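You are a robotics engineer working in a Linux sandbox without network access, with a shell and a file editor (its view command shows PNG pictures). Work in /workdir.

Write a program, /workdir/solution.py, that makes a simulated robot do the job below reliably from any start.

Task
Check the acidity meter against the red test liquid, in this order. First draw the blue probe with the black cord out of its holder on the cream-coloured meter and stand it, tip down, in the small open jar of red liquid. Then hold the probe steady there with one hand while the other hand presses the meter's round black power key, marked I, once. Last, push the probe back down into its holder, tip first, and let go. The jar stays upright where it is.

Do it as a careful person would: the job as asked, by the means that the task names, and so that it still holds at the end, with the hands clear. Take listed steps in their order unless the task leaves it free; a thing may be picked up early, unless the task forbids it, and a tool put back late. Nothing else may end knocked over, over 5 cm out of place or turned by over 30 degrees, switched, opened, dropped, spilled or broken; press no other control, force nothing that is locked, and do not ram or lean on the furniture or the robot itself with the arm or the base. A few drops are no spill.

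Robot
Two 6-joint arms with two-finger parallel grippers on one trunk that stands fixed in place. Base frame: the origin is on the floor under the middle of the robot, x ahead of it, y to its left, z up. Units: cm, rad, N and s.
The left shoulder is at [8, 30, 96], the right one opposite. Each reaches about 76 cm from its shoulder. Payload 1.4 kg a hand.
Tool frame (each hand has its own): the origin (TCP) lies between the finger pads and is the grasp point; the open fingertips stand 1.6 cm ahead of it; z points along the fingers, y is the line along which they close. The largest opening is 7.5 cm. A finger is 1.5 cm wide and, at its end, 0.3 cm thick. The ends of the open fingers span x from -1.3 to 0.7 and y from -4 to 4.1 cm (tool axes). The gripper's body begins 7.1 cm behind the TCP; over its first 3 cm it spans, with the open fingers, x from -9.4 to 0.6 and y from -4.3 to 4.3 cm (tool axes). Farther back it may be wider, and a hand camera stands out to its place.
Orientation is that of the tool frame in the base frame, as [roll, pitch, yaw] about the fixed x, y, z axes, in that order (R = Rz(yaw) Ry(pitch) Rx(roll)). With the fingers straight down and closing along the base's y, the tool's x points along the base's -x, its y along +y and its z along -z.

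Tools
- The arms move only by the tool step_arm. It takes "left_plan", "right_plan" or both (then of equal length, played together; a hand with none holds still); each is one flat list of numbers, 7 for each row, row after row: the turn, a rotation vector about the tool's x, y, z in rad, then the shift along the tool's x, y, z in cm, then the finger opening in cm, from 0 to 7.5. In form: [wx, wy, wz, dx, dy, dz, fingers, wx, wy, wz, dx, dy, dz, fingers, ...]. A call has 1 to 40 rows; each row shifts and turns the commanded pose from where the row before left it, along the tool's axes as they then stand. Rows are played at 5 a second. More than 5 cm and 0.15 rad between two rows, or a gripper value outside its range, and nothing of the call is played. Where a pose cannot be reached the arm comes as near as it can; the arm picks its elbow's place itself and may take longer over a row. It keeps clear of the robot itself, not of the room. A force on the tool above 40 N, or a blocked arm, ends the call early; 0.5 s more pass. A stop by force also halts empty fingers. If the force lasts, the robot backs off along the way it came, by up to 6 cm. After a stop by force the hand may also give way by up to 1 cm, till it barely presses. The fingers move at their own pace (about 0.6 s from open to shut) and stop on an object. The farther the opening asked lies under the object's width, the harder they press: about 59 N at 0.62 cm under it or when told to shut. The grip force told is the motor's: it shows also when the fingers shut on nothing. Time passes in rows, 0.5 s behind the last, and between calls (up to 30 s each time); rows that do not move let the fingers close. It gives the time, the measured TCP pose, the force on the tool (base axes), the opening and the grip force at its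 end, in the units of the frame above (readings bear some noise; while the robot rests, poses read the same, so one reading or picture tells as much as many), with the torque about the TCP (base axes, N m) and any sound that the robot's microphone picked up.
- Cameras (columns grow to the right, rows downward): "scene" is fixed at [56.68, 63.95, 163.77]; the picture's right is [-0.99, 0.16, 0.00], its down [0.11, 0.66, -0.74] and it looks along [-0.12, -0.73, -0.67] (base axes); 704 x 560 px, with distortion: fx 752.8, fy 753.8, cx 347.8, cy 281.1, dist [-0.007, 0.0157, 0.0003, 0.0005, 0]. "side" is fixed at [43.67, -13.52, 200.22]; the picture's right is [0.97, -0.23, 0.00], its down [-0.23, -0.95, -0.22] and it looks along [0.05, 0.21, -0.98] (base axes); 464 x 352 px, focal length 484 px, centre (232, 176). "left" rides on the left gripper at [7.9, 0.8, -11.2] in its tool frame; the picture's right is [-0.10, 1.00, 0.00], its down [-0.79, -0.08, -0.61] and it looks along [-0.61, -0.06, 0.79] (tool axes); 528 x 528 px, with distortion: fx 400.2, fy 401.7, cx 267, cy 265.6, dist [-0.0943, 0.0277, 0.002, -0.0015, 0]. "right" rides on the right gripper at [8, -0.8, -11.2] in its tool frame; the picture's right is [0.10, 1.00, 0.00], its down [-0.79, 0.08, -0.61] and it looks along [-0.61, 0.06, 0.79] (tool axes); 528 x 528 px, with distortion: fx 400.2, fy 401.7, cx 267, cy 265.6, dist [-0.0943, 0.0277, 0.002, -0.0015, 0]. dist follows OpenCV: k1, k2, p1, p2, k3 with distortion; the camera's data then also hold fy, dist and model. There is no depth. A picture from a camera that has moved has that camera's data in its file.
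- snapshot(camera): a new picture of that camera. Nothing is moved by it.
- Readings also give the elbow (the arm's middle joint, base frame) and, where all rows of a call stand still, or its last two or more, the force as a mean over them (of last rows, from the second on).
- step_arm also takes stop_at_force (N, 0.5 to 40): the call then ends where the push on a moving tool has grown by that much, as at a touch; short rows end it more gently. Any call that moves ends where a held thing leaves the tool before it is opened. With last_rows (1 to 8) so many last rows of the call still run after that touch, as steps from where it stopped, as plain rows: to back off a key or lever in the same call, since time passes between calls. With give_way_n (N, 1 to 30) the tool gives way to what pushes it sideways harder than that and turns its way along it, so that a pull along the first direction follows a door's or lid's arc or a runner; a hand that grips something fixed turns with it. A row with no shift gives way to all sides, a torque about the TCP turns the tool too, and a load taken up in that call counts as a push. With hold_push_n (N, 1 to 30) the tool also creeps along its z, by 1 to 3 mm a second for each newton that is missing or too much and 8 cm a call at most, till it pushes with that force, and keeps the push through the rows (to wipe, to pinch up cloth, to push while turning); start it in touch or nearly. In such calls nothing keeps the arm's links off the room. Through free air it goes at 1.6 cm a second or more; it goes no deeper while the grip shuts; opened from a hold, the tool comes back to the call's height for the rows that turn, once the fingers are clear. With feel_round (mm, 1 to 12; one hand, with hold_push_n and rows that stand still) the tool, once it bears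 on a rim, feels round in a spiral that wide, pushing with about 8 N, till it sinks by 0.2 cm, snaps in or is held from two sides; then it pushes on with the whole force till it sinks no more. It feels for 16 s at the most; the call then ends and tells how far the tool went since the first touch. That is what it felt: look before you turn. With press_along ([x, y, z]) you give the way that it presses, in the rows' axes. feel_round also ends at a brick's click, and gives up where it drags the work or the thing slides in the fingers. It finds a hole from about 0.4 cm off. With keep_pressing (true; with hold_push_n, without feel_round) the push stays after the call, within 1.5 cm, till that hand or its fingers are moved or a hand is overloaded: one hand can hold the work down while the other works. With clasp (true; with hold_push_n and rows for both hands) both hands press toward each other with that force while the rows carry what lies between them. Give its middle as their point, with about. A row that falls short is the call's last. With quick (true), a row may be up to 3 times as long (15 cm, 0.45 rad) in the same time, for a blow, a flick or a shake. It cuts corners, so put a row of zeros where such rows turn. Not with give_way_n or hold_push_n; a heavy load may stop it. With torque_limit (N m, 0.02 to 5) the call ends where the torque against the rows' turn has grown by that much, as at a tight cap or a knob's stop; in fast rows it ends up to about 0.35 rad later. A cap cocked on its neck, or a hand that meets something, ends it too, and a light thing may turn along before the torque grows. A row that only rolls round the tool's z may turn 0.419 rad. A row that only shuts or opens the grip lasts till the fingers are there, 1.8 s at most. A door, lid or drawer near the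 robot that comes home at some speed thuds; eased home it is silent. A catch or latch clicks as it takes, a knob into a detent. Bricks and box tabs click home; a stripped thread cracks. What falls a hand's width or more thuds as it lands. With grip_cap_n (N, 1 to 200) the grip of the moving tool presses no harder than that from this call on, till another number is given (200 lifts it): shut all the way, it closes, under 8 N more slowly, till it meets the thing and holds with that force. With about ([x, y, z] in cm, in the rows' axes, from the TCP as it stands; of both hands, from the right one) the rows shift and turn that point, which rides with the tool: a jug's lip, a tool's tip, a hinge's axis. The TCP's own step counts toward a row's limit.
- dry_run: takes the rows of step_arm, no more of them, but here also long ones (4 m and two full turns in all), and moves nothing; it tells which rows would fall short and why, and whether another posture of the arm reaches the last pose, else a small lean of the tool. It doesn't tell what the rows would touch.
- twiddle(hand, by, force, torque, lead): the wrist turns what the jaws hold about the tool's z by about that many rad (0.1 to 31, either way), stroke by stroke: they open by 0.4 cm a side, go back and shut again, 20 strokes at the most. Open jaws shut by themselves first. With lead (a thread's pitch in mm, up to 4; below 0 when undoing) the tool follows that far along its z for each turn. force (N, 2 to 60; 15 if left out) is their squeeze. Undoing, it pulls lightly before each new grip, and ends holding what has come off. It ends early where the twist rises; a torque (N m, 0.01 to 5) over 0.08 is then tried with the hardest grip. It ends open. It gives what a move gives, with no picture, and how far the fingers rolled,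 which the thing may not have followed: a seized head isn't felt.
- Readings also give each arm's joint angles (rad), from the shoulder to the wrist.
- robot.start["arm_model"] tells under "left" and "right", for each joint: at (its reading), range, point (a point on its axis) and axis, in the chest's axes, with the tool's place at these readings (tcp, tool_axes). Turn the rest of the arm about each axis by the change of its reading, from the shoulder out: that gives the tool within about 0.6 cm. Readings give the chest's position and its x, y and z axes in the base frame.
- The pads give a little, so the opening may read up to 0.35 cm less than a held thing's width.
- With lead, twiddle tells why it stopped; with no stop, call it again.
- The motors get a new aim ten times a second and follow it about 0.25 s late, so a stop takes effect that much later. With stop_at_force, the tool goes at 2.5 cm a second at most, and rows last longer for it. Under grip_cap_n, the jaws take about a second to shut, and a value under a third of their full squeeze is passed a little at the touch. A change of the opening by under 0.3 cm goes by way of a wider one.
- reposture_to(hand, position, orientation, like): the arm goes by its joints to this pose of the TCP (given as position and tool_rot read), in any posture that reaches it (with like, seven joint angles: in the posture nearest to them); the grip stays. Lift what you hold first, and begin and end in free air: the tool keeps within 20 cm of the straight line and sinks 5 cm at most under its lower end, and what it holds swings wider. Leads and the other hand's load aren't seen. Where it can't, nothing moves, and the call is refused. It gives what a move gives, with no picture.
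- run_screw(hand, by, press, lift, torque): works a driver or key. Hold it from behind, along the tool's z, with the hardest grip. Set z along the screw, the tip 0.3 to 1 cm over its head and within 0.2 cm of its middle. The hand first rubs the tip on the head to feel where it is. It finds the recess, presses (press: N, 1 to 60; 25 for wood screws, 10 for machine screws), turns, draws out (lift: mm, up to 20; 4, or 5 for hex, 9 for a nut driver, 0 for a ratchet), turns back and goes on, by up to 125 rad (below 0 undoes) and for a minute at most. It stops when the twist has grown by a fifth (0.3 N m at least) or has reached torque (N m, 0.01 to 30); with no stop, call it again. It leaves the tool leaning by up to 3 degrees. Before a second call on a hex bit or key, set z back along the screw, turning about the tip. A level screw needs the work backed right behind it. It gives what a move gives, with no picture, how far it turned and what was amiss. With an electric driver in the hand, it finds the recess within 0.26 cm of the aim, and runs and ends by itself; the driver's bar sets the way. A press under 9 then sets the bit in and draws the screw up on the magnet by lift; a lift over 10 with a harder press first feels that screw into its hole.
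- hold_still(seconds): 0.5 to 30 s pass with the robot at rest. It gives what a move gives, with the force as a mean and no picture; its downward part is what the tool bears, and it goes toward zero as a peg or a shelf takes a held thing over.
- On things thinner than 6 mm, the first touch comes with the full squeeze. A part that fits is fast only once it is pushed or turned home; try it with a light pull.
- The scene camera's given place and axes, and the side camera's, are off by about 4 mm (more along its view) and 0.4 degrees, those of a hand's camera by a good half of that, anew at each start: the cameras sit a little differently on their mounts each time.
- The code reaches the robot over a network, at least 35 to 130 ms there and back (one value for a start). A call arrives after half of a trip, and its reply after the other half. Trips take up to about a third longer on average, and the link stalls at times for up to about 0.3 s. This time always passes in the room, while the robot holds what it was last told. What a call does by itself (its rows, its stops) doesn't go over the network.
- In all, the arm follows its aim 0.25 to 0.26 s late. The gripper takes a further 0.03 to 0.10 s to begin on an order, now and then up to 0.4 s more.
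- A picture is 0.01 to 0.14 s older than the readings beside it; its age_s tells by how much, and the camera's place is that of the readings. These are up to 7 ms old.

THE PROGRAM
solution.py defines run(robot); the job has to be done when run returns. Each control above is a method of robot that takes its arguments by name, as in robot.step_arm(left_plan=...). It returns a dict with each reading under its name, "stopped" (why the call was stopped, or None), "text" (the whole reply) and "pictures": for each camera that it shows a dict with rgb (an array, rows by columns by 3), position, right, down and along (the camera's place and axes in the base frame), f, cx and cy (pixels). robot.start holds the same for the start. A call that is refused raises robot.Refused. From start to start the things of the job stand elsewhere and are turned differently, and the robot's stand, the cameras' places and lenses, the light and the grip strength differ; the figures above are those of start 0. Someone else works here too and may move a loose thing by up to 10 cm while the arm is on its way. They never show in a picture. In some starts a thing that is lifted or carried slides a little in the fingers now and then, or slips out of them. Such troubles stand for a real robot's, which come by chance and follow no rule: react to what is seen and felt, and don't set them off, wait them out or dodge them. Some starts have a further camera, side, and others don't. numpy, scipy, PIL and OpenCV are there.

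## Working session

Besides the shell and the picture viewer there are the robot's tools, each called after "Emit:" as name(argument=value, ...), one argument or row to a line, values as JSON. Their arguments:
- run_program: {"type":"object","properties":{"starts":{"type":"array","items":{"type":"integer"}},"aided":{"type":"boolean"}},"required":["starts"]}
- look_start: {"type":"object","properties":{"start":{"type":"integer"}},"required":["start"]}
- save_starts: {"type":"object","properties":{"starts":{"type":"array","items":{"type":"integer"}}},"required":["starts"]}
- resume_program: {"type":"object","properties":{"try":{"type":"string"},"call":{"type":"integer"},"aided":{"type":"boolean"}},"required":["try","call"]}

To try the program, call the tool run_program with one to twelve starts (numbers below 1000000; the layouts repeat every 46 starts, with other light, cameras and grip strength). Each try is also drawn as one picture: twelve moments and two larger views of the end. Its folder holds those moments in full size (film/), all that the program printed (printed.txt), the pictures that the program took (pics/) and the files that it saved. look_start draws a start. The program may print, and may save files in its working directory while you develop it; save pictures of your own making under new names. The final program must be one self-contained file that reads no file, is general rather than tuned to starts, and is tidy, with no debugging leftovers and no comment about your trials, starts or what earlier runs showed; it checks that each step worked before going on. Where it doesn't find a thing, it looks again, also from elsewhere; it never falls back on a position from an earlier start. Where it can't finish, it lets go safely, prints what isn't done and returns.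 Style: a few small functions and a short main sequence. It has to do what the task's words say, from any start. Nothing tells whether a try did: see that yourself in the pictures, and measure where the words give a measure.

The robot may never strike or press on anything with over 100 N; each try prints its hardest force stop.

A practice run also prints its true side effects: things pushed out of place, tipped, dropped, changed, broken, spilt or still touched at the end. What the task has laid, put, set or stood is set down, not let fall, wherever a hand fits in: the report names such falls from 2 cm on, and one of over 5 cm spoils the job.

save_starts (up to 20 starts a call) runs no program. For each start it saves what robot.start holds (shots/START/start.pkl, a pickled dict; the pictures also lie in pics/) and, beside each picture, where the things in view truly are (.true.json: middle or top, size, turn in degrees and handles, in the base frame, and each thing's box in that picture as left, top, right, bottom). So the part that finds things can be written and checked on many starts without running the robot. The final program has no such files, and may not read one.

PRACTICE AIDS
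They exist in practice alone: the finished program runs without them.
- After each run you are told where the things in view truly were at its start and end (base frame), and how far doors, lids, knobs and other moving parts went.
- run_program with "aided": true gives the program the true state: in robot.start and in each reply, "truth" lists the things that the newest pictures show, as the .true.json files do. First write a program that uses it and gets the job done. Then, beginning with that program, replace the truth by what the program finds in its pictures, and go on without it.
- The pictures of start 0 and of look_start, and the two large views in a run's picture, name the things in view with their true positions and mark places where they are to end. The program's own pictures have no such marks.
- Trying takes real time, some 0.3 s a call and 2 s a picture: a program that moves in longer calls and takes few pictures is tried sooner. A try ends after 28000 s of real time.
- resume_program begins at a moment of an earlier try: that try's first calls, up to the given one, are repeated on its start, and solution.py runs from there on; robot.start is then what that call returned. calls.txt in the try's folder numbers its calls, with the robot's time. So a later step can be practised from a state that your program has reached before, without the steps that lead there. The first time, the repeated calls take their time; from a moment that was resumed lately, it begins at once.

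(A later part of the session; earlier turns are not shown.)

```bash
cd /workdir && cat src/a_head.py src/b_vision.py src/z_debug.py make.py; cat sm.sh lg.sh
```

```text
"""Check the acidity meter: probe into the red liquid, power key, probe back into its holder.

Lengths are in cm and poses are 4x4 matrices in the base frame. The meter's frame has its origin
on the bench under the holder, x towards the meter's back and z up. The probe's frame has its
origin at the tip and z towards the cord.
"""
from collections import namedtuple
from contextlib import suppress
from itertools import product

import cv2
import numpy as np
from scipy.optimize import least_squares
from scipy.spatial.distance import cdist
from scipy.spatial.transform import Rotation

X, Y, Z = np.eye(3)
BENCH = 90.0
RANDOM = np.random.default_rng(0)


class Trouble(Exception):
    """A step did not work."""


# ---------------------------------------------------------------- geometry

def unit(v):
    return v / np.maximum(np.linalg.norm(v, axis=-1, keepdims=True), 1e-9)


def frame(place=(0, 0, 0), axes=np.eye(3)):
    place = np.asarray(place, float)
    pose = np.zeros(np.broadcast_shapes(place.shape[:-1], axes.shape[:-2]) + (4, 4))
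    pose[..., :3, :3], pose[..., :3, 3], pose[..., 3, 3] = axes, place, 1
    return pose


def turn(vector):
    return frame(axes=Rotation.from_rotvec(vector).as_matrix())


def about(axis, angle):
    """Rotation about a coordinate axis, for any array of angles."""
    k, angle = np.cross(np.eye(3), axis), np.asarray(angle)[..., None, None]
    return frame(axes=np.eye(3) + np.sin(angle) * k + (1 - np.cos(angle)) * (k @ k))


def nudge(x, pivot=(0, 0, 0)):
    """Shift x[:3] and rotation vector x[3:6] about a pivot."""
    return frame(x[..., :3] + pivot) @ turn(x[..., 3:6]) @ frame(np.negative(pivot))


def offset(pose, goal):
    """The nudge that takes a pose to a goal."""
    step = np.linalg.inv(pose) @ goal
    return np.r_[step[:3, 3], Rotation.from_matrix(step[:3, :3]).as_rotvec()]


def apply(pose, points):
    points = np.asarray(points, float)
    moved = points @ np.swapaxes(pose[..., :3, :3], -1, -2)
    return moved + (pose[..., :3, 3] if points.ndim == 1 else pose[..., None, :3, 3])


def ring(radius, count=24):
    angle = np.arange(count) * 2 * np.pi / count
    return radius * (np.outer(np.cos(angle), X) + np.outer(np.sin(angle), Y))


def search(cost, spread, count, rounds):
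    """The offset within +-spread of least cost, found by sampling ever closer to the best ones."""
    tries = RANDOM.uniform(-1, 1, (count, len(spread)))
    tries[0] = 0
    for k in range(rounds):
        costs = np.concatenate([cost(part * spread) for part in np.array_split(tries, len(tries) // 500 + 1)])
        best = tries[np.argsort(costs)[:15]]
        size = np.where(RANDOM.random((300, len(spread))) < 0.15, 0.5, 0.25 * 0.6 ** k)  # a few leap far
        tries = np.vstack([best, np.clip(np.repeat(best, 20, axis=0) + RANDOM.normal(0, size), -1, 1)])
    return best[0] * spread


# ---------------------------------------------------------------- shapes of the things

FACE = frame((-4.03, -5.1, 3.45)) @ about(Y, -0.376)  # on the power key, z out of the sloped face
CASE = np.array([(x, y, z) for y in (-2.14, -13.09)
                 for x, z in ((-6.91, 0.7), (-6.91, 2.15), (4.96, 6.84), (6.79, 6.84), (6.79, 0.7))])
DISPLAY = apply(FACE, [(x, y, 0.03) for x in (2.96, 6.53) for y in (1.48, -6.48)])
KEYS = [apply(FACE, ring(0.8, 14) + y * Y) for y in (0, -5)]
LIQUID = np.vstack([ring(1.9) + z * Z for z in (0.3, 3.8)])
DISC = np.vstack([ring(2.6) + z * Z for z in (0.0, 1.4)])
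FINGER = np.array([[(-3.2, 3.82, -1.7), (-1.25, 3.71, 0.6), (-0.2, 3.79, 1.7)],
                   [(0.75, 3.88, 1.7), (0.75, 4.31, -0.9), (0.75, 4.64, -2.0)]])  # edges of an open finger
SHAFT, COLLAR, GRIP = 0.565, 11.0, 12.6  # radius, and heights of the black cap's edge and of the grip on it
HOLDER_FLOOR, HOLDER_RIM, JAR_FLOOR, JAR_RIM = 0.95, 8.1, 0.4, 7.5


def border(line, eye, inside, sign=1):
    """Points along a line of a body's silhouette, with outward normals (inward if sign is -1)."""
    edges = []
    for a, b in zip(line, line[1:]):
        normal, count = unit(np.cross(b - a, a - eye)), int(np.linalg.norm(b - a) / 0.7) + 1
        normal *= sign * np.sign(normal @ (a - inside))
        edges += [(a + (b - a) * (k + 0.5) / count, normal) for k in range(count)]
    return edges


def outline(corners, eye, sign=1):
    middle = corners.mean(0)
    along = unit(middle - eye)
    across = unit(np.cross(Z, along))
    flat = (corners - eye) @ np.c_[across, np.cross(along, across)] / ((corners - eye) @ along)[:, None]
    hull = cv2.convexHull(flat.astype('f4') * 1000, returnPoints=False).ravel()
    return border(corners[np.r_[hull, hull[0]]], eye, middle, sign)


def finger_edges(eye):
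    return sum((border(line, eye, finger.mean((0, 1)), -1)
                for finger in (FINGER, FINGER * (1, -1, 1)) for line in finger), [])


def meter_edges(eye):
    return outline(CASE, eye) + sum((outline(part, eye, -1) for part in [DISPLAY] + KEYS), [])


def probe_edges(eye):
    """The shaft's sides, the cap's lower edge and, last, the round tip."""
    side, angles = unit(np.cross(Z, eye)), np.linspace(-0.7, 0.7, 4)
    front, down = np.cross(side, Z), unit(np.cross(side, eye - SHAFT * Z))
    edges = [(h * Z + s * SHAFT * side, s * unit(np.cross(Z, eye - s * SHAFT * side)))
             for h in np.linspace(0.9, 10.6, 20) for s in (-1, 1)]
    edges += [(COLLAR * Z + 0.65 * (np.cos(a) * front + 0.6 * np.sin(a) * side), Z) for a in angles]
    return edges + [(SHAFT * (Z + normal), normal) for normal in (np.cos(a) * down + np.sin(a) * side for a in angles)]


# A shape is first sought by the contrast in a tone across a breadth, at its edges up to the `last` one (the probe's
# tip turns red when wet). It is then fitted to steps of at least a given size in a fine tone.
Shape = namedtuple('Shape', 'edges tone breadth last fine_tone least')
METER = Shape(meter_edges, 'light', 0.35, None, 'light', 4)
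PROBE = Shape(probe_edges, 'blue', 0.4, -4, 'tint', 8)
FINGERS = Shape(finger_edges, 'light', 0.15, None, 'light', 4)
JAR = Shape(lambda eye: outline(LIQUID, eye), 'red', 0.55, None, 'red', 4)
LID = Shape(lambda eye: outline(DISC, eye), 'red', 0.55, None, 'red', 4)
SURE = 0.62  # share of the meter's edges that must agree
DOUBT, TWITCHES = np.array([1.4, 1.4, 1.4, 0.15, 0.15, 0.15]), 1e-3 * np.eye(7, 6, -1)


# ---------------------------------------------------------------- seeing

class View:
    """A picture and its camera, whose pose may misplace things by about `doubt` cm."""

    def __init__(self, picture, doubt):
        r, g, b = cv2.split(cv2.GaussianBlur(picture['rgb'].astype('f4'), (0, 0), 0.7))
        self.tones = dict(light=(r + g + b) / 3, blue=np.minimum(2 * b - 2.5 * r, 4.6 * r - 2 * b).clip(0),
                          tint=np.maximum(b - r + 25, r - g - 10),
                          red=150 * np.log((r + 25) * (np.minimum(b, g) + 25) / (g + 25) ** 2).clip(0, None))
        axes = np.column_stack([picture[k] for k in ('right', 'down', 'along')])
        self.pose = frame(picture['position'], Rotation.from_matrix(axes).as_matrix())
        self.focal = np.array([picture['f'], picture.get('fy', picture['f'])], 'f4')
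        self.centre = np.array([picture['cx'], picture['cy']], 'f4')
        self.dist = [float(k) for k in picture.get('dist', [0] * 5)[:4]]
        self.doubt = doubt

    def project(self, pose, points):
        x, y, z = np.moveaxis(apply(np.linalg.inv(self.pose) @ pose, points), -1, 0)
        x, y = (np.clip(v / np.maximum(z, 0.01), -1.5, 1.5) for v in (x, y))
        k1, k2, p1, p2 = self.dist
        r = x * x + y * y
        gain = 1 + r * (k1 + k2 * r) + 2 * (p1 * y + p2 * x)
        return self.centre + self.focal * np.stack([x * gain + p2 * r, y * gain + p1 * r], -1)

    def step(self, tone, inner, outer):
        """How much the tone falls from the inner to the outer pixels; zero outside the picture."""
        a, b = (cv2.remap(self.tones[tone], pixels.astype('f4'), None, cv2.INTER_LINEAR, borderValue=np.nan)
                for pixels in (inner, outer))
        return np.nan_to_num(a - b)

    def edges(self, shape, pose, last=None):
        eye = apply(np.linalg.inv(pose), self.pose[:3, 3])
        points, normals = map(np.array, zip(*shape.edges(eye)[:last]))
        return points, normals, points - eye

    def misses(self, shape, poses, reach):
        """For the edge points that show within `reach` cm of the first pose: by how many pixels (coarser ones
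        from close by) each pose misses them. Also how many points were sought."""
        points, normals, rays = self.edges(shape, poses[0])
        pixels, scale = self.project(poses, points), self.focal[0] / np.linalg.norm(rays, axis=1).mean()
        along = unit(self.project(poses[0], points + 0.1 * unit(np.cross(normals, rays))) - pixels[0])
        across = along[:, None, ::-1] * (-1, 1)
        width = max(2.5, reach * scale)
        offsets = np.arange(-width, width + 0.1, 0.25)
        line = pixels[0, :, None] + offsets[:, None] * across
        fall = self.step(shape.fine_tone, line - 0.7 * across, line + 0.7 * across)
        best = (fall * np.exp(-(offsets / width / 2) ** 2)).argmax(1)
        peak = fall[np.arange(len(best)), best]
        weight = np.maximum(fall - 0.6 * peak[:, None], 0) * (abs(offsets - offsets[best, None]) < 1.6)
        misses = ((pixels - pixels[0]) * across[:, 0]).sum(-1) - weight @ offsets / (weight.sum(1) + 1e-9)
        found = (peak > shape.least) & (abs(offsets[best]) < width - 0.3)
        return misses[:, found] / max(1, 0.07 * scale), len(points)


def contrast(views, shape, pose, pivot=(0, 0, 0)):
    """Scores offsets from a pose by how well the shape's edges part the tones of the pictures."""
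    models = [view.edges(shape, pose, shape.last)[:2] for view in views]

    def score(x):
        poses = pose @ nudge(x, pivot)
        return np.mean([np.tanh(view.step(shape.tone, view.project(poses, p - shape.breadth * n),
                                          view.project(poses, p + shape.breadth * n)) / 15).mean(1)
                        for view, (p, n) in zip(views, models)], axis=0)
    return score


def sketch(views, shape, pose, spread, pivot, count):
    """The offset within +-spread from a pose at which a shape stands out best."""
    spread, score = np.add(spread, 1e-6), contrast(views, shape, pose, pivot)
    return search(lambda x: 0.02 * ((x / spread) ** 2).sum(1) - score(x), spread, count, 9)


def refine(views, shape, pose, spread, pivot, rough):
    """Fit a shape from a rough offset on; gives its pose and each view's share of agreeing edges."""
    # The unknowns are the shape's offset and each view's own error, all in units of their spreads.
    scales = np.concatenate([np.add(spread, 1e-6)] + [view.doubt * DOUBT * (len(views) > 1) for view in views])
    x = np.r_[rough / scales[:6], np.zeros(6 * len(views))]
    picks = [np.kron(np.r_[1, own], np.eye(6)) * scales for own in np.eye(len(views))]
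    for reach in (0.6, 0.4, 0.3, 0.3):
        found = [view.misses(shape, pose @ nudge(pick @ x + TWITCHES, pivot), reach)
                 for view, pick in zip(views, picks)]
        slopes = np.vstack([(m[1:] - m[0]).T / TWITCHES.max() @ pick for (m, _), pick in zip(found, picks)])
        level = np.concatenate([m[0] for m, _ in found]) - slopes @ x
        for _ in range(3):
            weighted = slopes.T / (1 + ((level + slopes @ x) / 0.8) ** 2)
            x = np.linalg.solve(weighted @ slopes + 2 * np.eye(len(x)), -weighted @ level)
    return pose @ nudge((x * scales)[:6], pivot), np.array([(abs(m[0]) < 1.2).sum() / total for m, total in found])


def locate(views, shape, pose, spread, pivot=(0, 0, 0), count=3000):
    return refine(views, shape, pose, spread, pivot, sketch(views, shape, pose, spread, pivot, count))


def register(view, meter, shift, angle):
    """Correct a view's camera pose so that it shows the meter where it is; gives the share of agreeing edges."""
    eye = apply(np.linalg.inv(meter), view.pose[:3, 3])
    seen, (share,) = locate([view], METER, meter, [shift] * 3 + [angle] * 3, eye, int(6000 * shift))
    if share > SURE:
        view.pose, view.doubt = meter @ np.linalg.inv(seen) @ view.pose, 0.05
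    return share


def find_jar(views, near, reach):
    """The pose of the jar of red liquid, within reach of a place. Other red things are blotted out in turn."""
    for _ in range(3):
        jar, shares = locate(views, JAR, near, [reach, reach, 0, 0, 0, 0], count=int(12 * reach ** 2))
        if shares.max() > 0.4 and np.linalg.norm(jar - near) < 0.6:
            return jar
        lid, as_lid = locate(views, LID, jar, [3, 3, 0, 0, 0, 0], count=300)
        if shares.max() > 0.4 and shares.sum() > max(0.6, as_lid.sum()):
            return jar
        for view in views:
            cv2.fillConvexPoly(view.tones['red'], cv2.convexHull(view.project(lid, 1.2 * DISC).astype('i4')), 0)
    raise Trouble('the jar is not to be seen')


def find_meter(views):
    """The meter's pose. It is sought by its own shape and by the blue probe in its holder."""
    fits = []
    for view in views:
        rough = locate([view], PROBE, frame((70, 0, BENCH + HOLDER_FLOOR)), [20, 35, 0, 0, 0, 0], count=20000)[0]
        fits.append(locate([view], METER, rough @ frame(-HOLDER_FLOOR * Z), [2, 2, 0, 0, 0, 1.0]))
        fits.append(locate([view], METER, frame((70, 0, BENCH)), [20, 35, 0, 0, 0, 0.8], -7 * Y, 40000))
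    meter, (share,) = max(fits, key=lambda fit: fit[1][0])
    if share < 0.5:
        raise Trouble('the meter is not to be seen')
    return meter


def see_probe(views, guess, spread, pivot):
    """The probe's pose near a guess, and how well it shows. Few edges tell its place along its own axis,
    so that stays near the sketch."""
    rough = sketch(views, PROBE, guess, spread, pivot * Z, 6000)
    pose, shares = refine(views, PROBE, guess @ frame(rough[2] * Z), [*spread[:2], 0.3, *spread[3:]], pivot * Z,
                          rough * (1, 1, 0, 1, 1, 1))
    return pose, shares.sum() * (shares.max() > 0.25)


def strokes(view, meter):
    """How many dark strokes a line across the meter's display meets. Writing has five, the cord or a finger one."""
    grid = np.stack(np.meshgrid(np.linspace(3.9, 5.6, 16), np.linspace(-6.1, 1.1, 110), 0), -1)[:, :, 0]
    light = cv2.remap(view.tones['light'], view.project(meter @ FACE, grid).astype('f4'), None, cv2.INTER_LINEAR)
    return np.diff(light < 0.7 * np.percentile(light, 75), axis=0).sum(0).mean() / 2

# ================================================================ practice logging
import pickle, time, traceback, functools
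NOSIDE = 1
np.set_printoptions(precision=2, suppress=True, linewidth=200)
_log = open('log.txt', 'w'); _S = dict(depth=0, truth={}, O=None, cell=None, t=0, n=0, fits=[])
def LOG(*a): print(f"{_S['n']:3d} {_S['t']:5.0f}", '  ' * _S['depth'], *a, file=_log, flush=True)
class Proxy:
    def __init__(s, r):
        s.r = r; s.start = dict(r.start); s.note(r.start)
        if round(100 * r.start['left_position'][0]) % NOSIDE == 0: s.start['pictures'] = {k: v for k, v in r.start['pictures'].items() if k != 'side'}; print('no side')
    def note(s, rep):
        _S['t'] = rep.get('time_s', _S['t'])
        for t in rep.get('truth') or []:
            _S['truth'][t['name']] = t
            if _S['O'] is None and t['name'] == 'meter probe': _S['O'] = np.array(t['centre']) * (1, 1, 0) + (0, 0, 90)
        for l in rep.get('text', '').split('\n'):
            if any(w in l.lower() for w in ('sound', 'click', 'thud', 'beep', 'reach', 'stop', 'left the', 'slip', 'clear of')) and 'so far' not in l: LOG('TEXT', l[:300])
    def __getattr__(s, k):
        if k == 'Refused': return s.r.Refused
        def f(*a, **kw):
            _S['n'] += 1; rep = getattr(s.r, k)(*a, **kw); s.note(rep)
            if k == 'snapshot':
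                _S['k'] = _S.get('k', -1) + 1; rep['pictures'][kw['camera']]['tag'] = _S['k']
            for h in ('left', 'right'):
                if rep.get(h + '_joint angles', [1] * 7)[3] < 0.3: LOG('ELBOW', h, rep[h + '_joint angles'][3])
            return rep
        return f
def _rel(p): return p - _S['m0'] if 'm0' in _S else p
def _true(n):
    t = _S['truth'].get(n)
    return '' if t is None or _S['O'] is None else f"TRUE {np.array(t['centre']) - _S['O']} tilt {t.get('tilt')}"
def _wrap(owner, name, after=None, show=True):
    f = owner[name] if isinstance(owner, dict) else getattr(owner, name)
    @functools.wraps(f)
    def g(*a, **kw):
        if show: LOG(name, *[x.name for x in a if isinstance(x, Arm)])
        _S['depth'] += show
        try: r = f(*a, **kw)
        except Exception as e:
            if not getattr(e, 'told', 0):
                if not isinstance(e, Trouble): LOG('CRASH', traceback.format_exc()); print('CRASH', repr(e)[:100])
                LOG('TROUBLE', name, e, _S.get('jshare') if name == 'find_jar' else ''); e.told = 1
            raise
        finally: _S['depth'] -= show
        if after: after(r, *a, **kw)
        return r
    owner.__setitem__(name, g) if isinstance(owner, dict) else setattr(owner, name, g)
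def _located(r, views, shape, *a, **kw):
    if shape is PROBE and 'm0' in _S and r[1].max() > 0.12: LOG('probe', _rel(apply(r[0], 7.5 * Z)), 'tip', _rel(r[0][:3, 3]), 'tilt', round(np.degrees(np.arccos(min(1, r[0][2, 2]))), 1), r[1], _true('meter probe'))
    if shape is FINGERS: LOG('fingers', r[1])
    _S['share'] = r[1]
    if shape is JAR: _S['jshare'] = r[1]
def _yp(t): return np.degrees(Rotation.from_matrix(t[:3, :3]).as_euler('ZYZ')).round() - (0, 90, 0)
def _cal(r, arm, cam, marks):
    LOG('calib', arm.name, _S['share'], 'before', _S['pre'], np.degrees(arm.bias[:6]).round(1), arm.bias[6:])
_c0 = Arm.calibrate
def _c1(arm, cam, marks):
    _S['pre'] = apply(arm.tool() @ arm.mount @ np.linalg.inv(cam), marks.mean(0)) - marks.mean(0); _c0(arm, cam, marks)
Arm.calibrate = _c1
def _state(arm): return (_rel(arm.tool()[:3, 3] if arm.held is None else apply(arm.tool(), arm.held[:3, 3])), _yp(arm.tool()), 'el', round(arm.exact[2], 2), 'lag', np.degrees(arm.aim - arm.q).round(1), 'gap', arm.gap)
def _played(r, arm, path, *a, **kw): LOG('  follow', arm.name[0], *_state(arm), 'err', (arm.tool() - arm.tool(path[-1]))[:3, 3])
def _steered(r, arm, joints, *a, **kw): LOG('   steer', arm.name[0], joints, *_state(arm))
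def _fm(r, c, views, reach):
    if views and (reach > 1 or not r): LOG('meter?', reach, r, _S['share'])
    d = c.meter[:3, 3] - _S.setdefault('m0', c.meter[:3, 3].copy())
    if np.linalg.norm(d - _S.get('md', 0)) > 0.08: LOG('METER', d, round(float(np.degrees(np.arctan2(c.meter[1, 0], c.meter[0, 0]))), 1)); _S['md'] = d
_G = globals()
_v0 = View.__init__
def _v1(v, picture, doubt): _v0(v, picture, doubt); v.tag = picture.get('tag')
View.__init__ = _v1
_sp0 = see_probe
def see_probe(views, guess, spread, pivot):
    _S['fits'].append(dict(n=_S['n'], views=[{k: x for k, x in vars(v).items() if k != 'tones'} for v in views], guess=guess, spread=spread, pivot=pivot, truth=_S['truth'].get('meter probe'), O=_S['O'], m0=_S.get('m0'), meter=_S['cell'].meter, jar=_S['cell'].jar))
    pickle.dump(_S['fits'], open('fits.pkl', 'wb'))
    return _sp0(views, guess, spread, pivot)
for _n in ('survey choose_carrier take let_go lift_out stand_in_jar stand_in_holder settle_in_jar hold_in_jar press_key put_back line_up carry enter_holder press hover pick_up clear_hands fetch measure').split():
    if _n in _G: _wrap(_G, _n)
_wrap(_G, 'see_held', lambda r, c, arm, *a: LOG('held', (np.linalg.inv(r) @ arm.tool())[:3, 3], 'pitch', round(np.degrees(np.arcsin(-(np.linalg.inv(r) @ arm.tool())[2, 2]))), 'gap', arm.gap), False)
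_wrap(_G, 'strokes', lambda r, *a: LOG('ink', round(r, 1), 'key', round(100 * _S['truth'].get('meter power key', {}).get('now', 0))), False)
_wrap(_G, 'refine', _located, False)
_wrap(_G, 'find_jar', lambda r, *a: LOG('jar', None if r is None else _rel(r[:3, 3])[:2], _S.get('jshare'), _true('red buffer jar')), False)
_wrap(Cell, '__init__', lambda r, c, *a: _S.update(cell=c), False)
_wrap(Cell, 'choose', lambda r, c, arm, *a, **k: LOG('  choose', arm.name[0], r[1], 'cost', round(r[2], 1), 'gap', c.clearance(arm, arm.joints(r[0])[0], False).min().round(1), 'spare', arm.joints(r[0])[1].min().round(1)), False)
_wrap(Cell, 'watch'); _wrap(Arm, 'calibrate', _cal, False); _wrap(Arm, 'follow', _played, False); _wrap(Arm, 'steer', _steered, False); _wrap(Cell, 'follow_meter', _fm, False)
_wrap(Arm, 'fingers', lambda r, arm, o: LOG('  gap', arm.name[0], arm.gap), False)
_wrap(_G, 'clear_hands', lambda r, *a: print('cleared', _S['n'], end=' '), False)
_run = run
def run(robot):
    try: _run(Proxy(robot))
    except Exception as e:
        LOG(traceback.format_exc()); print('EXC', repr(e)[:200])
import sys
parts=['a_head','b_vision','c_arm','d_cell','e_job']+(['z_debug'] if 'dbg' in sys.argv else [])
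open('solution.py','w').write(''.join(open(f'src/{p}.py').read() for p in parts).rstrip()+'\n')
#!/bin/bash
# one-line summary per run
for r in runs/$1_*; do echo -n "${r:5}: "; awk '/ (take|let_go|enter_holder|carry|press|clear_hands) /||/clear_hands$/{printf "%s%s@%s ", substr($3,1,3), substr($4,1,1), $1} /TROUBLE/ && !/find_jar/ && !/choose the/{printf "\n   !! %s\n", substr($0,1,140)} /ELBOW/{e++} /METER/{m=$4$5$6$7$8} END{print "elbow",e+0, "meter", m}' $r/log.txt; done
#!/bin/bash
# brief log: lg.sh run [pattern-to-drop]
sed '/Traceback/,$d' runs/$1/log.txt | grep -vE "${2:-choose |calib|fingers|watch|  gap |jar \[}" | sed 's/  */ /g; s/\[ /[/g; s/ \]/]/g; s/ lag \[[^]]*\]//; s/ gap [0-9.]* err/ e/' | cut -c1-150
```

```bash
cd /workdir && ./sm.sh 032; ./lg.sh 032_start233 "watch|jar \[|calib|choose [lr]|meter\?" | grep -n -i -E "take|let_go|gap|fingers|approach" | head -80
```

```text
032_start187: takr@18 carr@42 letr@62 takl@67 prer@93 letl@127 takr@132 carr@157 entr@161 letr@190 cle@195 elbow 0 meter [-0.080.08-0.]1.5
032_start211: takr@18 carr@36 letr@62 takl@67 prer@91 letl@123 takr@128 carr@155 entr@158 cle@182 carr@183 carr@183 letr@195 cle@205 elbow 0 meter [-0.230.17-0.]3.6
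032_start233: takr@18 carr@40 letr@62 takl@67 letl@78 letl@89 prer@114 letl@148 takr@153 carr@179 entr@183 letr@221 cle@226 elbow 0 meter [-0.210.2-0.]2.2
032_start38: takl@18 carl@35 prer@61 carl@99 entl@102 letl@129 cle@134 elbow 0 meter [0.070.08-0.]
032_start39: takl@18 carl@37 prer@59 carl@96 entl@99 letl@122 cle@127 elbow 0 meter 
032_start40: takr@18 carr@33 letr@52 takl@57 prer@82 letl@112 takr@117 carr@138 entr@142 entr@167 entr@188 letr@216 cle@221 elbow 0 meter [0.120.080.]-1.0
032_start42: takr@18 carr@36 letr@58 takl@63 prer@87 letl@119 takr@124 carr@149 entr@152 letr@178 cle@183 elbow 0 meter 
032_start43: takl@18 carl@34 prer@59 carl@95 entl@98 letl@165 cle@170 elbow 0 meter [-0.030.09-0.]1.0
032_start44: takl@18 carl@39 letl@57 takl@62 letl@72 letl@83 prer@106 carl@144 entl@147 letl@173 cle@178 elbow 0 meter [0.070.040.]-0.1
032_start45: takl@18 carl@38 prer@71 carl@111 entl@115 
   !! 154   278      TROUBLE stand_in_holder the probe does not go home 
cle@154 letl@155 cle@164 elbow 0 meter [-0.230.09-0.]1.7
5: 7 19 fingers [1.]
9: 14 41 fingers [1.]
15: 18 51 take right
18: 22 62 gap r 4.48
22: 30 88 gap r 1.43
25: 32 99 steer r [1] [-0.49 -0.13 10.64] [20. -23. 0.] el 0.75 gap 1.41
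28: 35 99 held [-0.9 -0.25 14.68] pitch -14 gap 1.41
29: 36 102 steer r [1] [-0.32 -0.03 9.42] [21. -24. 0.] el 0.75 gap 1.41
30: 37 103 steer r [1] [-0.35 -0.09 10.26] [20. -25. 0.] el 0.75 gap 1.41
32: 40 103 held [-0.89 -0.25 14.75] pitch -14 gap 1.41
40: 47 127 held [-0.77 -0.18 14.38] pitch -14 gap 1.41
41: 48 129 steer r [1] [-34.58 7.89 10.68] [29. -13. 2.] el 2.09 gap 1.41
42: 49 131 steer r [1] [-34.55 7.9 10.39] [29. -13. 2.] el 2.1 gap 1.41
43: 50 132 steer r [1] [-34.54 7.96 9.75] [29. -12. 1.] el 2.1 gap 1.41
44: 51 134 steer r [1] [-34.48 8.04 8.84] [29. -11. 1.] el 2.09 gap 1.41
45: 52 136 steer r [3, 4] [-34.41 7.97 8.86] [29. -12. 1.] el 2.1 gap 1.41
47: 55 136 held [-0.74 -0.24 14.42] pitch -14 gap 1.41
50: 57 146 steer r [1] [-34.57 7.97 0.45] [24. -11. 1.] el 2.23 gap 1.41
51: 58 147 steer r [1] [-34.49 8.14 0.42] [24. -11. 1.] el 2.23 gap 1.41
52: 59 149 steer r [1] [-34.41 8.25 0.39] [24. -11. 1.] el 2.23 gap 1.41
54: 62 149 held [-0.69 0.05 14.23] pitch -14 gap 1.41
55: 62 149 let_go right
56: 63 152 gap r 4.5
60: 67 157 take left
61: 68 160 gap r 7.5
64: 72 172 gap l 4.48
68: 78 185 gap l 1.37
69: 78 185 let_go left
70: 79 187 gap l 4.46
76: 89 203 gap l 1.37
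77: 89 203 let_go left
78: 90 205 gap l 4.46
84:100 221 gap l 1.27
88:104 236 steer l [1] [-34.01 7.99 0.58] [-32. 5. -0.] el 2.39 gap 1.27
89:105 238 steer l [1] [-33.87 7.9 0.56] [-32. 5. -0.] el 2.39 gap 1.27
90:106 240 steer l [1] [-33.68 7.76 0.53] [-32. 4. -0.] el 2.39 gap 1.27
91:107 241 steer l [1] [-33.47 7.61 0.53] [-32. 4. -0.] el 2.39 gap 1.27
93:110 241 held [0.52 0.02 12.54] pitch 4 gap 1.27
95:111 245 gap r 2.2
101:116 256 steer r [3, 4] [-5.2 -6.61 6.45] [7. 24. 11.] el 0.53 gap 2.2
102:117 257 steer r [3, 4] [-5.1 -6.72 6.42] [7. 24. 11.] el 0.54 gap 2.2
103:118 260 steer r [1] [-4.85 -6.65 5.09] [7. 24. 11.] el 0.53 gap 2.2
104:119 262 steer r [3, 4, 5] [-4.85 -6.59 4.95] [9. 24. 3.] el 0.52 gap 2.2
106:121 263 steer r [3, 4, 5] [-4.83 -6.59 4.95] [10. 24. 3.] el 0.52 gap 2.2
108:123 265 steer r [3, 4, 5] [-4.85 -6.57 4.94] [10. 24. 2.] el 0.51 gap 2.2
110:125 266 steer r [3, 4, 5] [-4.83 -6.49 4.9] [10. 24. 2.] el 0.51 gap 2.2
112:127 267 steer r [3, 4, 5] [-4.8 -6.54 4.93] [10. 24. 1.] el 0.51 gap 2.2
114:129 269 steer r [3, 4, 5] [-4.8 -6.54 4.93] [10. 25. 0.] el 0.49 gap 2.2
116:131 270 steer r [3, 4, 5] [-4.79 -6.53 4.91] [11. 24. 0.] el 0.54 gap 2.2
118:133 271 steer r [3, 4, 5] [-4.8 -6.55 4.91] [11. 24. -1.] el 0.55 gap 2.2
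120:135 273 steer r [3, 4, 5] [-4.79 -6.55 4.91] [11. 24. -1.] el 0.52 gap 2.2
122:137 274 steer r [3, 4, 5] [-4.79 -6.55 4.9] [11. 24. -2.] el 0.49 gap 2.2
125:139 275 steer r [3, 4, 5] [-4.78 -6.55 4.9] [12. 24. -2.] el 0.5 gap 2.2
127:141 277 steer r [3, 4, 5] [-4.5 -6.57 5.18] [7. 23. 11.] el 0.52 gap 2.2
128:142 281 steer r [1] [-4.82 -6.73 6.85] [7. 23. 11.] el 0.52 gap 2.2
134:147 295 gap r 7.49
136:148 302 let_go left
137:149 304 gap l 4.46
143:153 309 take right
144:154 312 gap l 7.47
147:158 322 gap r 4.46
151:165 341 gap r 1.41
155:168 350 steer r [1] [-34.5 8.16 0.6] [33. -5. -0.] el 2.22 gap 1.39
156:169 352 steer r [1] [-34.31 8.3 0.53] [32. -6. -0.] el 2.22 gap 1.39
157:170 354 steer r [1] [-34.27 8.34 0.51] [32. -6. -0.] el 2.22 gap 1.39
158:171 355 steer r [1] [-34.14 8.45 0.49] [32. -6. 0.] el 2.22 gap 1.39
160:174 355 held [-0.76 -0.07 12.66] pitch -15 gap 1.39
163:176 363 steer r [1] [-34.17 8.23 10.05] [32. -6. 0.] el 2.03 gap 1.39
165:179 363 held [-0.95 -0.33 12.93] pitch -15 gap 1.39
174:186 386 held [-1.16 -0.36 12.59] pitch -15 gap 1.39
175:187 389 steer r [1] [-0.38 0.13 11.6] [17. -26. 2.] el 0.77 gap 1.39
176:188 390 steer r [1] [-0.26 0.21 10.69] [18. -25. 2.] el 0.76 gap 1.39
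177:189 392 steer r [1] [-0.22 0.21 10.28] [18. -25. 2.] el 0.76 gap 1.39
178:190 393 steer r [1] [-0.19 0.22 9.36] [18. -24. 2.] el 0.76 gap 1.39
179:191 395 steer r [3, 4] [-0.29 0.26 9.02] [18. -24. 2.] el 0.76 gap 1.39
180:192 396 steer r [3, 4] [-0.36 0.08 8.36] [17. -22. 2.] el 0.75 gap 1.39
182:195 396 held [-1.18 -0.28 12.64] pitch -15 gap 1.39
183:196 399 steer r [1] [-0.39 0.03 8.17] [17. -22. 2.] el 0.76 gap 1.39
184:197 401 steer r [1] [-0.41 0.06 8.22] [17. -22. 2.] el 0.76 gap 1.39
185:198 402 steer r [1] [-0.42 0.05 8.31] [17. -22. 2.] el 0.76 gap 1.39
```

```bash
cd /workdir && ./lg.sh 032_start233 "watch|jar \[|calib|meter\?" | awk '$1>=55 && $1<=112'; echo; ./lg.sh 032_start44 "watch|jar \[|calib|meter\?" | awk '$1>=18 && $1<=106'
```

```text
 55 136 probe [-34.03 8.16 16.25] tip [-34.32 7.98 8.76] tilt 2.7 [0.31 0.98 0.98] TRUE [-33.9 8. 16.2] tilt 3
 55 136 held [-0.74 -0.24 14.42] pitch -14 gap 1.41
 55 136 choose r [-0.31 0.05] cost 0.4 gap 3.2 spare 5.4
 55 136 choose r [-0.3 0.05] cost 0.4 gap 3.2 spare 5.4
 55 136 settle_in_jar right
 56 144 follow r [-34.59 7.99 0.46] [25. -11. 1.] el 2.23 e [-0.07 0.09 -0.44]
 57 146 steer r [1] [-34.57 7.97 0.45] [24. -11. 1.] el 2.23 gap 1.41
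 58 147 steer r [1] [-34.49 8.14 0.42] [24. -11. 1.] el 2.23 gap 1.41
 59 149 steer r [1] [-34.41 8.25 0.39] [24. -11. 1.] el 2.23 gap 1.41
 62 149 probe [-33.94 8.18 7.99] tip [-34.34 8.12 0.51] tilt 3.1 [0.31 0.56 0.5] TRUE [-33.8 8. 7.9] tilt 3
 62 149 held [-0.69 0.05 14.23] pitch -14 gap 1.41
 62 149 let_go right
 63 152 gap r 4.5
 63 152 choose r [0.] cost 0.0 gap 4.4 spare 2.9
 64 157 follow r [-40.58 5.18 13.11] [24. -11. 1.] el 2.51 e [-0.03 0.03 -0.07]
 67 157 probe [-33.04 8.65 7.8] tip [-35.22 7.5 0.72] tilt 19.2 [0.29 0.56 0.54] TRUE [-32.9 8.5 7.6] tilt 20
 67 157 hold_in_jar left
 67 157 take left
 68 160 gap r 7.5
 68 160 choose r [0.28 -0.02 -0.14 -0.01 0.03] cost 0.3 gap 9.2 spare 10.7
 69 169 follow r [-41.66 -2.45 16.25] [57. 47. -1.] el 1.61 e [-0. 0.13 -0.26]
 71 169 probe [-33.01 8.75 7.62] tip [-35.4 7.77 0.58] tilt 20.2 [0.62 0.54] TRUE [-32.9 8.5 7.6] tilt 20
 72 172 gap l 4.48
 72 172 choose l [-0.03 -0.02 0.] cost 0.2 gap 3.1 spare 11.4
 73 176 follow l [-35.88 12.92 14.12] [-39. 19. -18.] el 2.29 e [-0.05 -0.07 -0.16]
 76 176 probe [-33.07 8.58 7.55] tip [-35.48 7.54 0.53] tilt 20.5 [0.4 0.62 0.52] TRUE [-32.9 8.5 7.6] tilt 20
 76 176 choose l [-0.05 -0.03 0.] cost 0.4 gap 3.0 spare 11.2
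 77 182 follow l [-31.41 9.38 12.14] [-40. 17. -18.] el 2.17 e [0.02 0.09 -0.19]
 78 185 gap l 1.37
 78 185 let_go left
 79 187 gap l 4.46
 79 187 choose l [0.] cost 0.0 gap 3.8 spare 11.0
 80 191 follow l [-36.43 13.45 14.37] [-40. 17. -19.] el 2.32 e [0.01 -0.12 -0.02]
 83 191 probe [-33.03 8.69 7.61] tip [-35.48 7.64 0.6] tilt 20.8 [0.38 0.62 0.5] TRUE [-32.9 8.6 7.6] tilt 20
 83 191 choose l [-0.1 -0.06 -0.02] cost 0.7 gap 2.9 spare 10.9
 84 195 follow l [-35.33 13.06 13.51] [-42. 15. -19.] el 2.33 e [-0.01 0.11 -0.16]
 87 195 probe [-32.99 8.92 7.76] tip [-35.43 7.95 0.73] tilt 20.5 [0.35 0.62 0.31] TRUE [-32.9 8.6 7.6] tilt 20
 87 195 choose l [-0.06 -0.05 -0.01] cost 0.4 gap 3.0 spare 10.8
 88 200 follow l [-31.11 9.37 12.] [-40. 17. -18.] el 2.19 e [-0.08 0.12 -0.2]
 89 203 gap l 1.37
 89 203 let_go left
 90 205 gap l 4.46
 90 205 choose l [0.] cost 0.0 gap 3.6 spare 10.6
 91 210 follow l [-36.07 13.39 14.23] [-39. 17. -18.] el 2.34 e [0.01 -0.12 0.08]
 94 210 probe [-32.94 8.76 7.61] tip [-35.35 7.77 0.57] tilt 20.3 [0.4 0.6 0.52] TRUE [-32.8 8.6 7.6] tilt 20
 94 210 choose l [-0.1 -0.06 0.] cost 0.8 gap 2.9 spare 10.8
 95 213 follow l [-35.29 12.98 13.39] [-42. 15. -19.] el 2.33 e [0.02 0.02 -0.21]
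 98 213 probe [-32.99 8.7 7.6] tip [-35.47 7.74 0.58] tilt 20.7 [0.38 0.6 0.38] TRUE [-32.8 8.6 7.6] tilt 20
 98 213 choose l [-0.09 -0.07 -0.] cost 1.0 gap 2.8 spare 10.8
 99 219 follow l [-31. 9.02 11.95] [-42. 15. -18.] el 2.18 e [0.01 0.03 -0.1]
100 221 gap l 1.27
100 221 choose l [0. 0.] cost 0.0 gap 3.7 spare 9.9
102 233 follow l [-34.12 8.24 1.32] [-32. 6. -0.] el 2.37 e [0.01 0.06 -0.39]
102 233 settle_in_jar left
103 235 follow l [-34.14 8.08 0.61] [-32. 5. -0.] el 2.39 e [-0.05 -0.07 -0.3]
104 236 steer l [1] [-34.01 7.99 0.58] [-32. 5. -0.] el 2.39 gap 1.27
105 238 steer l [1] [-33.87 7.9 0.56] [-32. 5. -0.] el 2.39 gap 1.27
106 240 steer l [1] [-33.68 7.76 0.53] [-32. 4. -0.] el 2.39 gap 1.27
107 241 steer l [1] [-33.47 7.61 0.53] [-32. 4. -0.] el 2.39 gap 1.27
110 241 probe [-33.52 7.74 7.92] tip [-33.5 7.82 0.42] tilt 0.6 [0.38 0.65 0.44] TRUE [-33.4 7.5 7.9] tilt 1
110 241 held [0.52 0.02 12.54] pitch 4 gap 1.27
110 241 press_key right
111 245 gap r 2.2
111 245 hover right
111 245 choose r [-0.2 -0.02 -0.08] cost 39.6 gap 0.8 spare 0.4
112 251 follow r [-5.31 -6.6 11.13] [7. 20. 12.] el 0.57 e [-0.03 0.14 0.34]

 18 45 follow r [-44.38 -47.65 24.86] [-17. 59. -4.] el 1.42 e [0.28 -0.12 -0.02]
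 18 45 measure
 18 45 fetch
 18 45 choose_carrier
 18 45 choose l [0.02 -0.02 0.04 0.03 -0.09] cost 0.2 gap 3.1 spare 1.5
 18 45 choose r [-0.01 -0.08 -0.11 0.02 0.01] cost 0.5 gap 3.2 spare 1.5
 18 45 take left
 18 45 choose r [0.13 -0.11 8.55 -0.01 0.14] cost 2.4 gap 4.9 spare 4.5
 19 53 follow r [-16.96 -15.73 16.75] [35. 47. -0.] el 1.08 e [0.04 -0.01 0.32]
 21 53 probe [-0.03 0.01 8.45] tip [-0.13 -0.13 0.95] tilt 1.3 [0.42 0.46] TRUE [0. 0. 8.5] tilt 0
 22 56 gap l 4.52
 22 56 choose l [0.04 0. 0.2] cost 0.1 gap 3.4 spare 4.3
 23 63 follow l [-4.98 1.86 16.66] [-18. 13. -1.] el 1.41 e [0.16 0.04 0.53]
 26 63 probe [-0.08 -0.12 8.48] tip [-0.13 -0.23 0.98] tilt 0.9 [0.29 0.42 0.4] TRUE [0. 0. 8.5] tilt 0
 26 63 probe [-19.9 -0.57 7.84] tip [-21.23 -0.43 0.46] tilt 10.2 [0. 0. 0.17] TRUE [0. 0. 8.5] tilt 0
 26 63 choose l [0.02 -0. -0.1] cost 0.0 gap 3.3 spare 4.4
 27 69 follow l [-0.06 -0.07 13.58] [-19. 14. -1.] el 1.11 e [0.02 -0.04 -0.01]
 28 72 gap l 1.42
 28 72 lift_out left
 28 72 choose l [0. 0.03 -0.] cost 0.0 gap 3.3 spare 1.5
 29 80 follow l [-0.26 0.14 8.44] [-18. 13. 0.] el 0.81 e [-0.05 0.05 -0.96]
 30 82 steer l [1] [-0.22 0.12 9.29] [-19. 13. 0.] el 0.78 gap 1.42
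 31 83 steer l [1] [-0.26 0.2 9.46] [-19. 13. 0.] el 0.77 gap 1.42
 32 85 steer l [1] [-0.25 0.14 10.] [-19. 12. 0.] el 0.77 gap 1.42
 35 85 probe [-0.22 0.19 16.36] tip [0. 0.23 8.86] tilt 1.7 [0.38 0.98 0.71] TRUE [-0.2 0.2 16.4] tilt 2
 35 85 held [-0.22 -0. 13.86] pitch 13 gap 1.42
 36 87 steer l [1] [-0.17 0.31 10.12] [-19. 11. 0.] el 0.77 gap 1.42
 39 87 probe [-0.43 0.28 17.69] tip [-0.11 0.25 10.2] tilt 2.5 [0.38 1. 0.71] TRUE [-0.4 0.3 17.8] tilt 3
 39 87 held [-0.27 -0.02 13.86] pitch 13 gap 1.42
 39 87 stand_in_jar left
 39 87 carry left
 40 95 follow r [-44.52 -48. 24.74] [-18. 59. -5.] el 1.43 e [0.18 -0.26 -0.23]
 40 95 choose l [0. 0.] cost 0.0 gap 5.0 spare 13.7
 41 103 follow l [-20.98 -0.38 10.67] [-29. 11. -1.] el 1.87 e [-0.05 -0.17 -0.45]
 41 103 choose r [0.25 -0.01 3.29 -0.06 0.] cost 0.3 gap 5.1 spare 9.7
 42 110 follow r [-29.07 -12.47 18.01] [51. 45. -2.] el 1.52 e [-0.01 -0.07 -0.37]
 42 110 line_up left
 45 110 probe [-21.53 -0.26 18.27] tip [-21.5 -0.43 10.77] tilt 1.3 [0.38 0.98 0.96] TRUE [-21.6 -0.4 18.1] tilt 1
 45 110 held [-0.19 0.03 13.78] pitch 12 gap 1.42
 45 110 choose l [0. 0.] cost 0.0 gap 5.0 spare 13.3
 46 112 steer l [1] [-21.47 -0.46 10.65] [-29. 11. -1.] el 1.87 gap 1.42
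 47 114 steer l [1] [-21.42 -0.45 10.02] [-29. 12. -1.] el 1.87 gap 1.42
 48 116 steer l [1] [-21.39 -0.46 9.4] [-28. 13. -0.] el 1.87 gap 1.42
 49 117 steer l [1] [-21.4 -0.44 8.77] [-29. 14. -0.] el 1.87 gap 1.42
 50 119 steer l [3, 4] [-20.91 -0.29 9.01] [-28. 13. -0.] el 1.87 gap 1.42
 53 119 probe [-20.78 -0.22 16.55] tip [-20.93 -0.28 9.06] tilt 1.2 [0.38 0.98 0.96] TRUE [-20.9 -0.4 16.4] tilt 1
 53 119 held [-0.12 -0.03 13.78] pitch 12 gap 1.42
 53 119 choose l [0. 0.] cost 0.0 gap 5.0 spare 13.4
 53 119 choose l [0. 0.] cost 0.0 gap 5.0 spare 13.4
 53 119 settle_in_jar left
 54 127 follow l [-20.93 -0.42 0.4] [-28. 13. 0.] el 2.16 e [-0.08 -0.13 -0.5]
 57 127 probe [-20.94 -0.22 7.97] tip [-21.09 -0.12 0.48] tilt 1.4 [0.35 0.56 0.56] TRUE [-21. -0.3 7.9] tilt 1
 57 127 held [0.06 -0.14 13.78] pitch 11 gap 1.42
 57 127 let_go left
 58 129 gap l 4.52
 58 129 choose l [0.] cost 0.0 gap 5.1 spare 10.5
 59 134 follow l [-26.77 2.81 15.67] [-29. 12. 0.] el 2.35 e [0.11 -0. -0.04]
 62 134 probe [-21.21 -0.59 7.93] tip [-21.89 -1.72 0.55] tilt 10.2 [0.12 0.52 0.73] TRUE [-21. -0.2 7.9] tilt 0
 62 134 hold_in_jar left
 62 134 take left
 62 134 choose r [0.31 -0. 0.45 0.02 0.03] cost 0.2 gap 5.1 spare 8.9
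 63 137 follow r [-28.98 -11.59 16.87] [60. 48. 1.] el 1.45 e [0.18 -0.08 -0.07]
 65 137 probe [-21.22 -0.78 7.86] tip [-21.86 -2.1 0.51] tilt 11.3 [0.54 0.81] TRUE [-21. -0.2 7.9] tilt 0
 66 139 gap l 4.52
 66 139 choose l [-0.06 -0. -0.01] cost 0.7 gap 2.7 spare 10.3
 67 143 follow l [-25.34 3.43 13.95] [-37. 12. -11.] el 2.37 e [0.13 -0.25 -0.21]
 70 143 probe [-21.04 -0.42 7.69] tip [-21.86 -2.09 0.42] tilt 14.3 [0.12 0.54 0.75] TRUE [-21. -0.2 7.9] tilt 0
 70 143 choose l [-0.09 -0. 0.01] cost 1.3 gap 2.5 spare 10.1
 71 148 follow l [-20.62 0.8 12.37] [-39. 11. -14.] el 2.21 e [-0.1 0.07 -0.28]
 72 151 gap l 1.35
 72 151 let_go left
 73 153 gap l 4.55
 73 153 choose l [0.05] cost 0.0 gap 3.5 spare 9.9
 74 158 follow l [-25.56 4.99 13.96] [-39. 11. -14.] el 2.39 e [0.14 -0.09 -0.11]
 77 158 probe [-19.98 -0.19 7.5] tip [-21.99 -2.32 0.6] tilt 23.0 [0.27 0.48 0.6] TRUE [-19.9 0. 7.6] tilt 20
 77 158 choose l [-0.16 0. 0.01] cost 1.8 gap 2.4 spare 12.8
 78 162 follow l [-22.28 5.04 13.07] [-46. 14. -24.] el 2.2 e [0.08 -0.07 -0.28]
 81 162 probe [-19.88 0.05 7.74] tip [-21.76 -1.75 0.71] tilt 20.3 [0.44 0.6 0.25] TRUE [-19.9 0. 7.6] tilt 20
 81 162 choose l [-0.07 -0. 0.02] cost 0.7 gap 2.8 spare 13.6
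 82 168 follow l [-18.25 0.97 12.] [-41. 17. -21.] el 1.98 e [0.05 0.04 -0.22]
 83 171 gap l 1.35
 83 171 let_go left
 84 173 gap l 4.46
 84 173 choose l [0.] cost 0.0 gap 3.6 spare 13.3
 85 178 follow l [-23.2 5.1 14.07] [-40. 17. -21.] el 2.16 e [0.02 -0.06 -0.12]
 88 178 probe [-19.96 0.02 7.71] tip [-21.93 -1.73 0.69] tilt 20.6 [0.4 0.6 0.38] TRUE [-19.9 -0.1 7.6] tilt 20
 88 178 choose l [-0.08 -0. -0.] cost 0.8 gap 2.7 spare 13.8
 89 182 follow l [-22.73 4.54 13.82] [-41. 18. -21.] el 2.12 e [-0.07 -0.07 -0.14]
 92 182 probe [-19.92 -0.27 7.75] tip [-21.91 -1.94 0.71] tilt 20.3 [0.4 0.62 0.29] TRUE [-19.9 -0.1 7.6] tilt 20
 92 182 choose l [-0.11 -0. 0.] cost 0.9 gap 2.7 spare 14.4
 93 187 follow l [-18.29 0.48 12.13] [-43. 17. -21.] el 1.93 e [-0. -0.04 -0.08]
 94 190 gap l 1.25
 94 190 choose l [-0. -0.] cost 0.0 gap 3.5 spare 14.5
 96 200 follow l [-21. -0.82 1.24] [-29. 14. -0.] el 2.06 e [0. -0.09 -0.46]
 96 200 settle_in_jar left
 97 202 follow l [-20.96 -0.61 0.77] [-29. 14. -0.] el 2.08 e [0. 0.14 -0.14]
 98 204 steer l [1] [-20.95 -0.64 0.5] [-29. 14. -0.] el 2.09 gap 1.25
 99 205 steer l [1] [-20.95 -0.68 0.37] [-29. 14. -0.] el 2.09 gap 1.25
102 205 probe [-21.29 -0.49 7.93] tip [-21.46 -0.33 0.43] tilt 1.8 [0.35 0.56 0.5] TRUE [-21.4 -0.7 7.9] tilt 1
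102 205 held [0.79 0.07 12.33] pitch 12 gap 1.25
102 205 press_key right
103 209 gap r 2.21
103 209 hover right
103 209 choose r [-0.36 0.04 -0.04] cost 27.3 gap 0.6 spare 3.7
104 215 follow r [-4.87 -6.64 11.27] [9. 24. 12.] el 1.03 e [0.02 0.06 0.38]
106 215 ink 0.0 key 0
106 215 press right
106 215 choose r [-0.36 0.04 -0.05] cost 27.3 gap 0.6 spare 3.6
```

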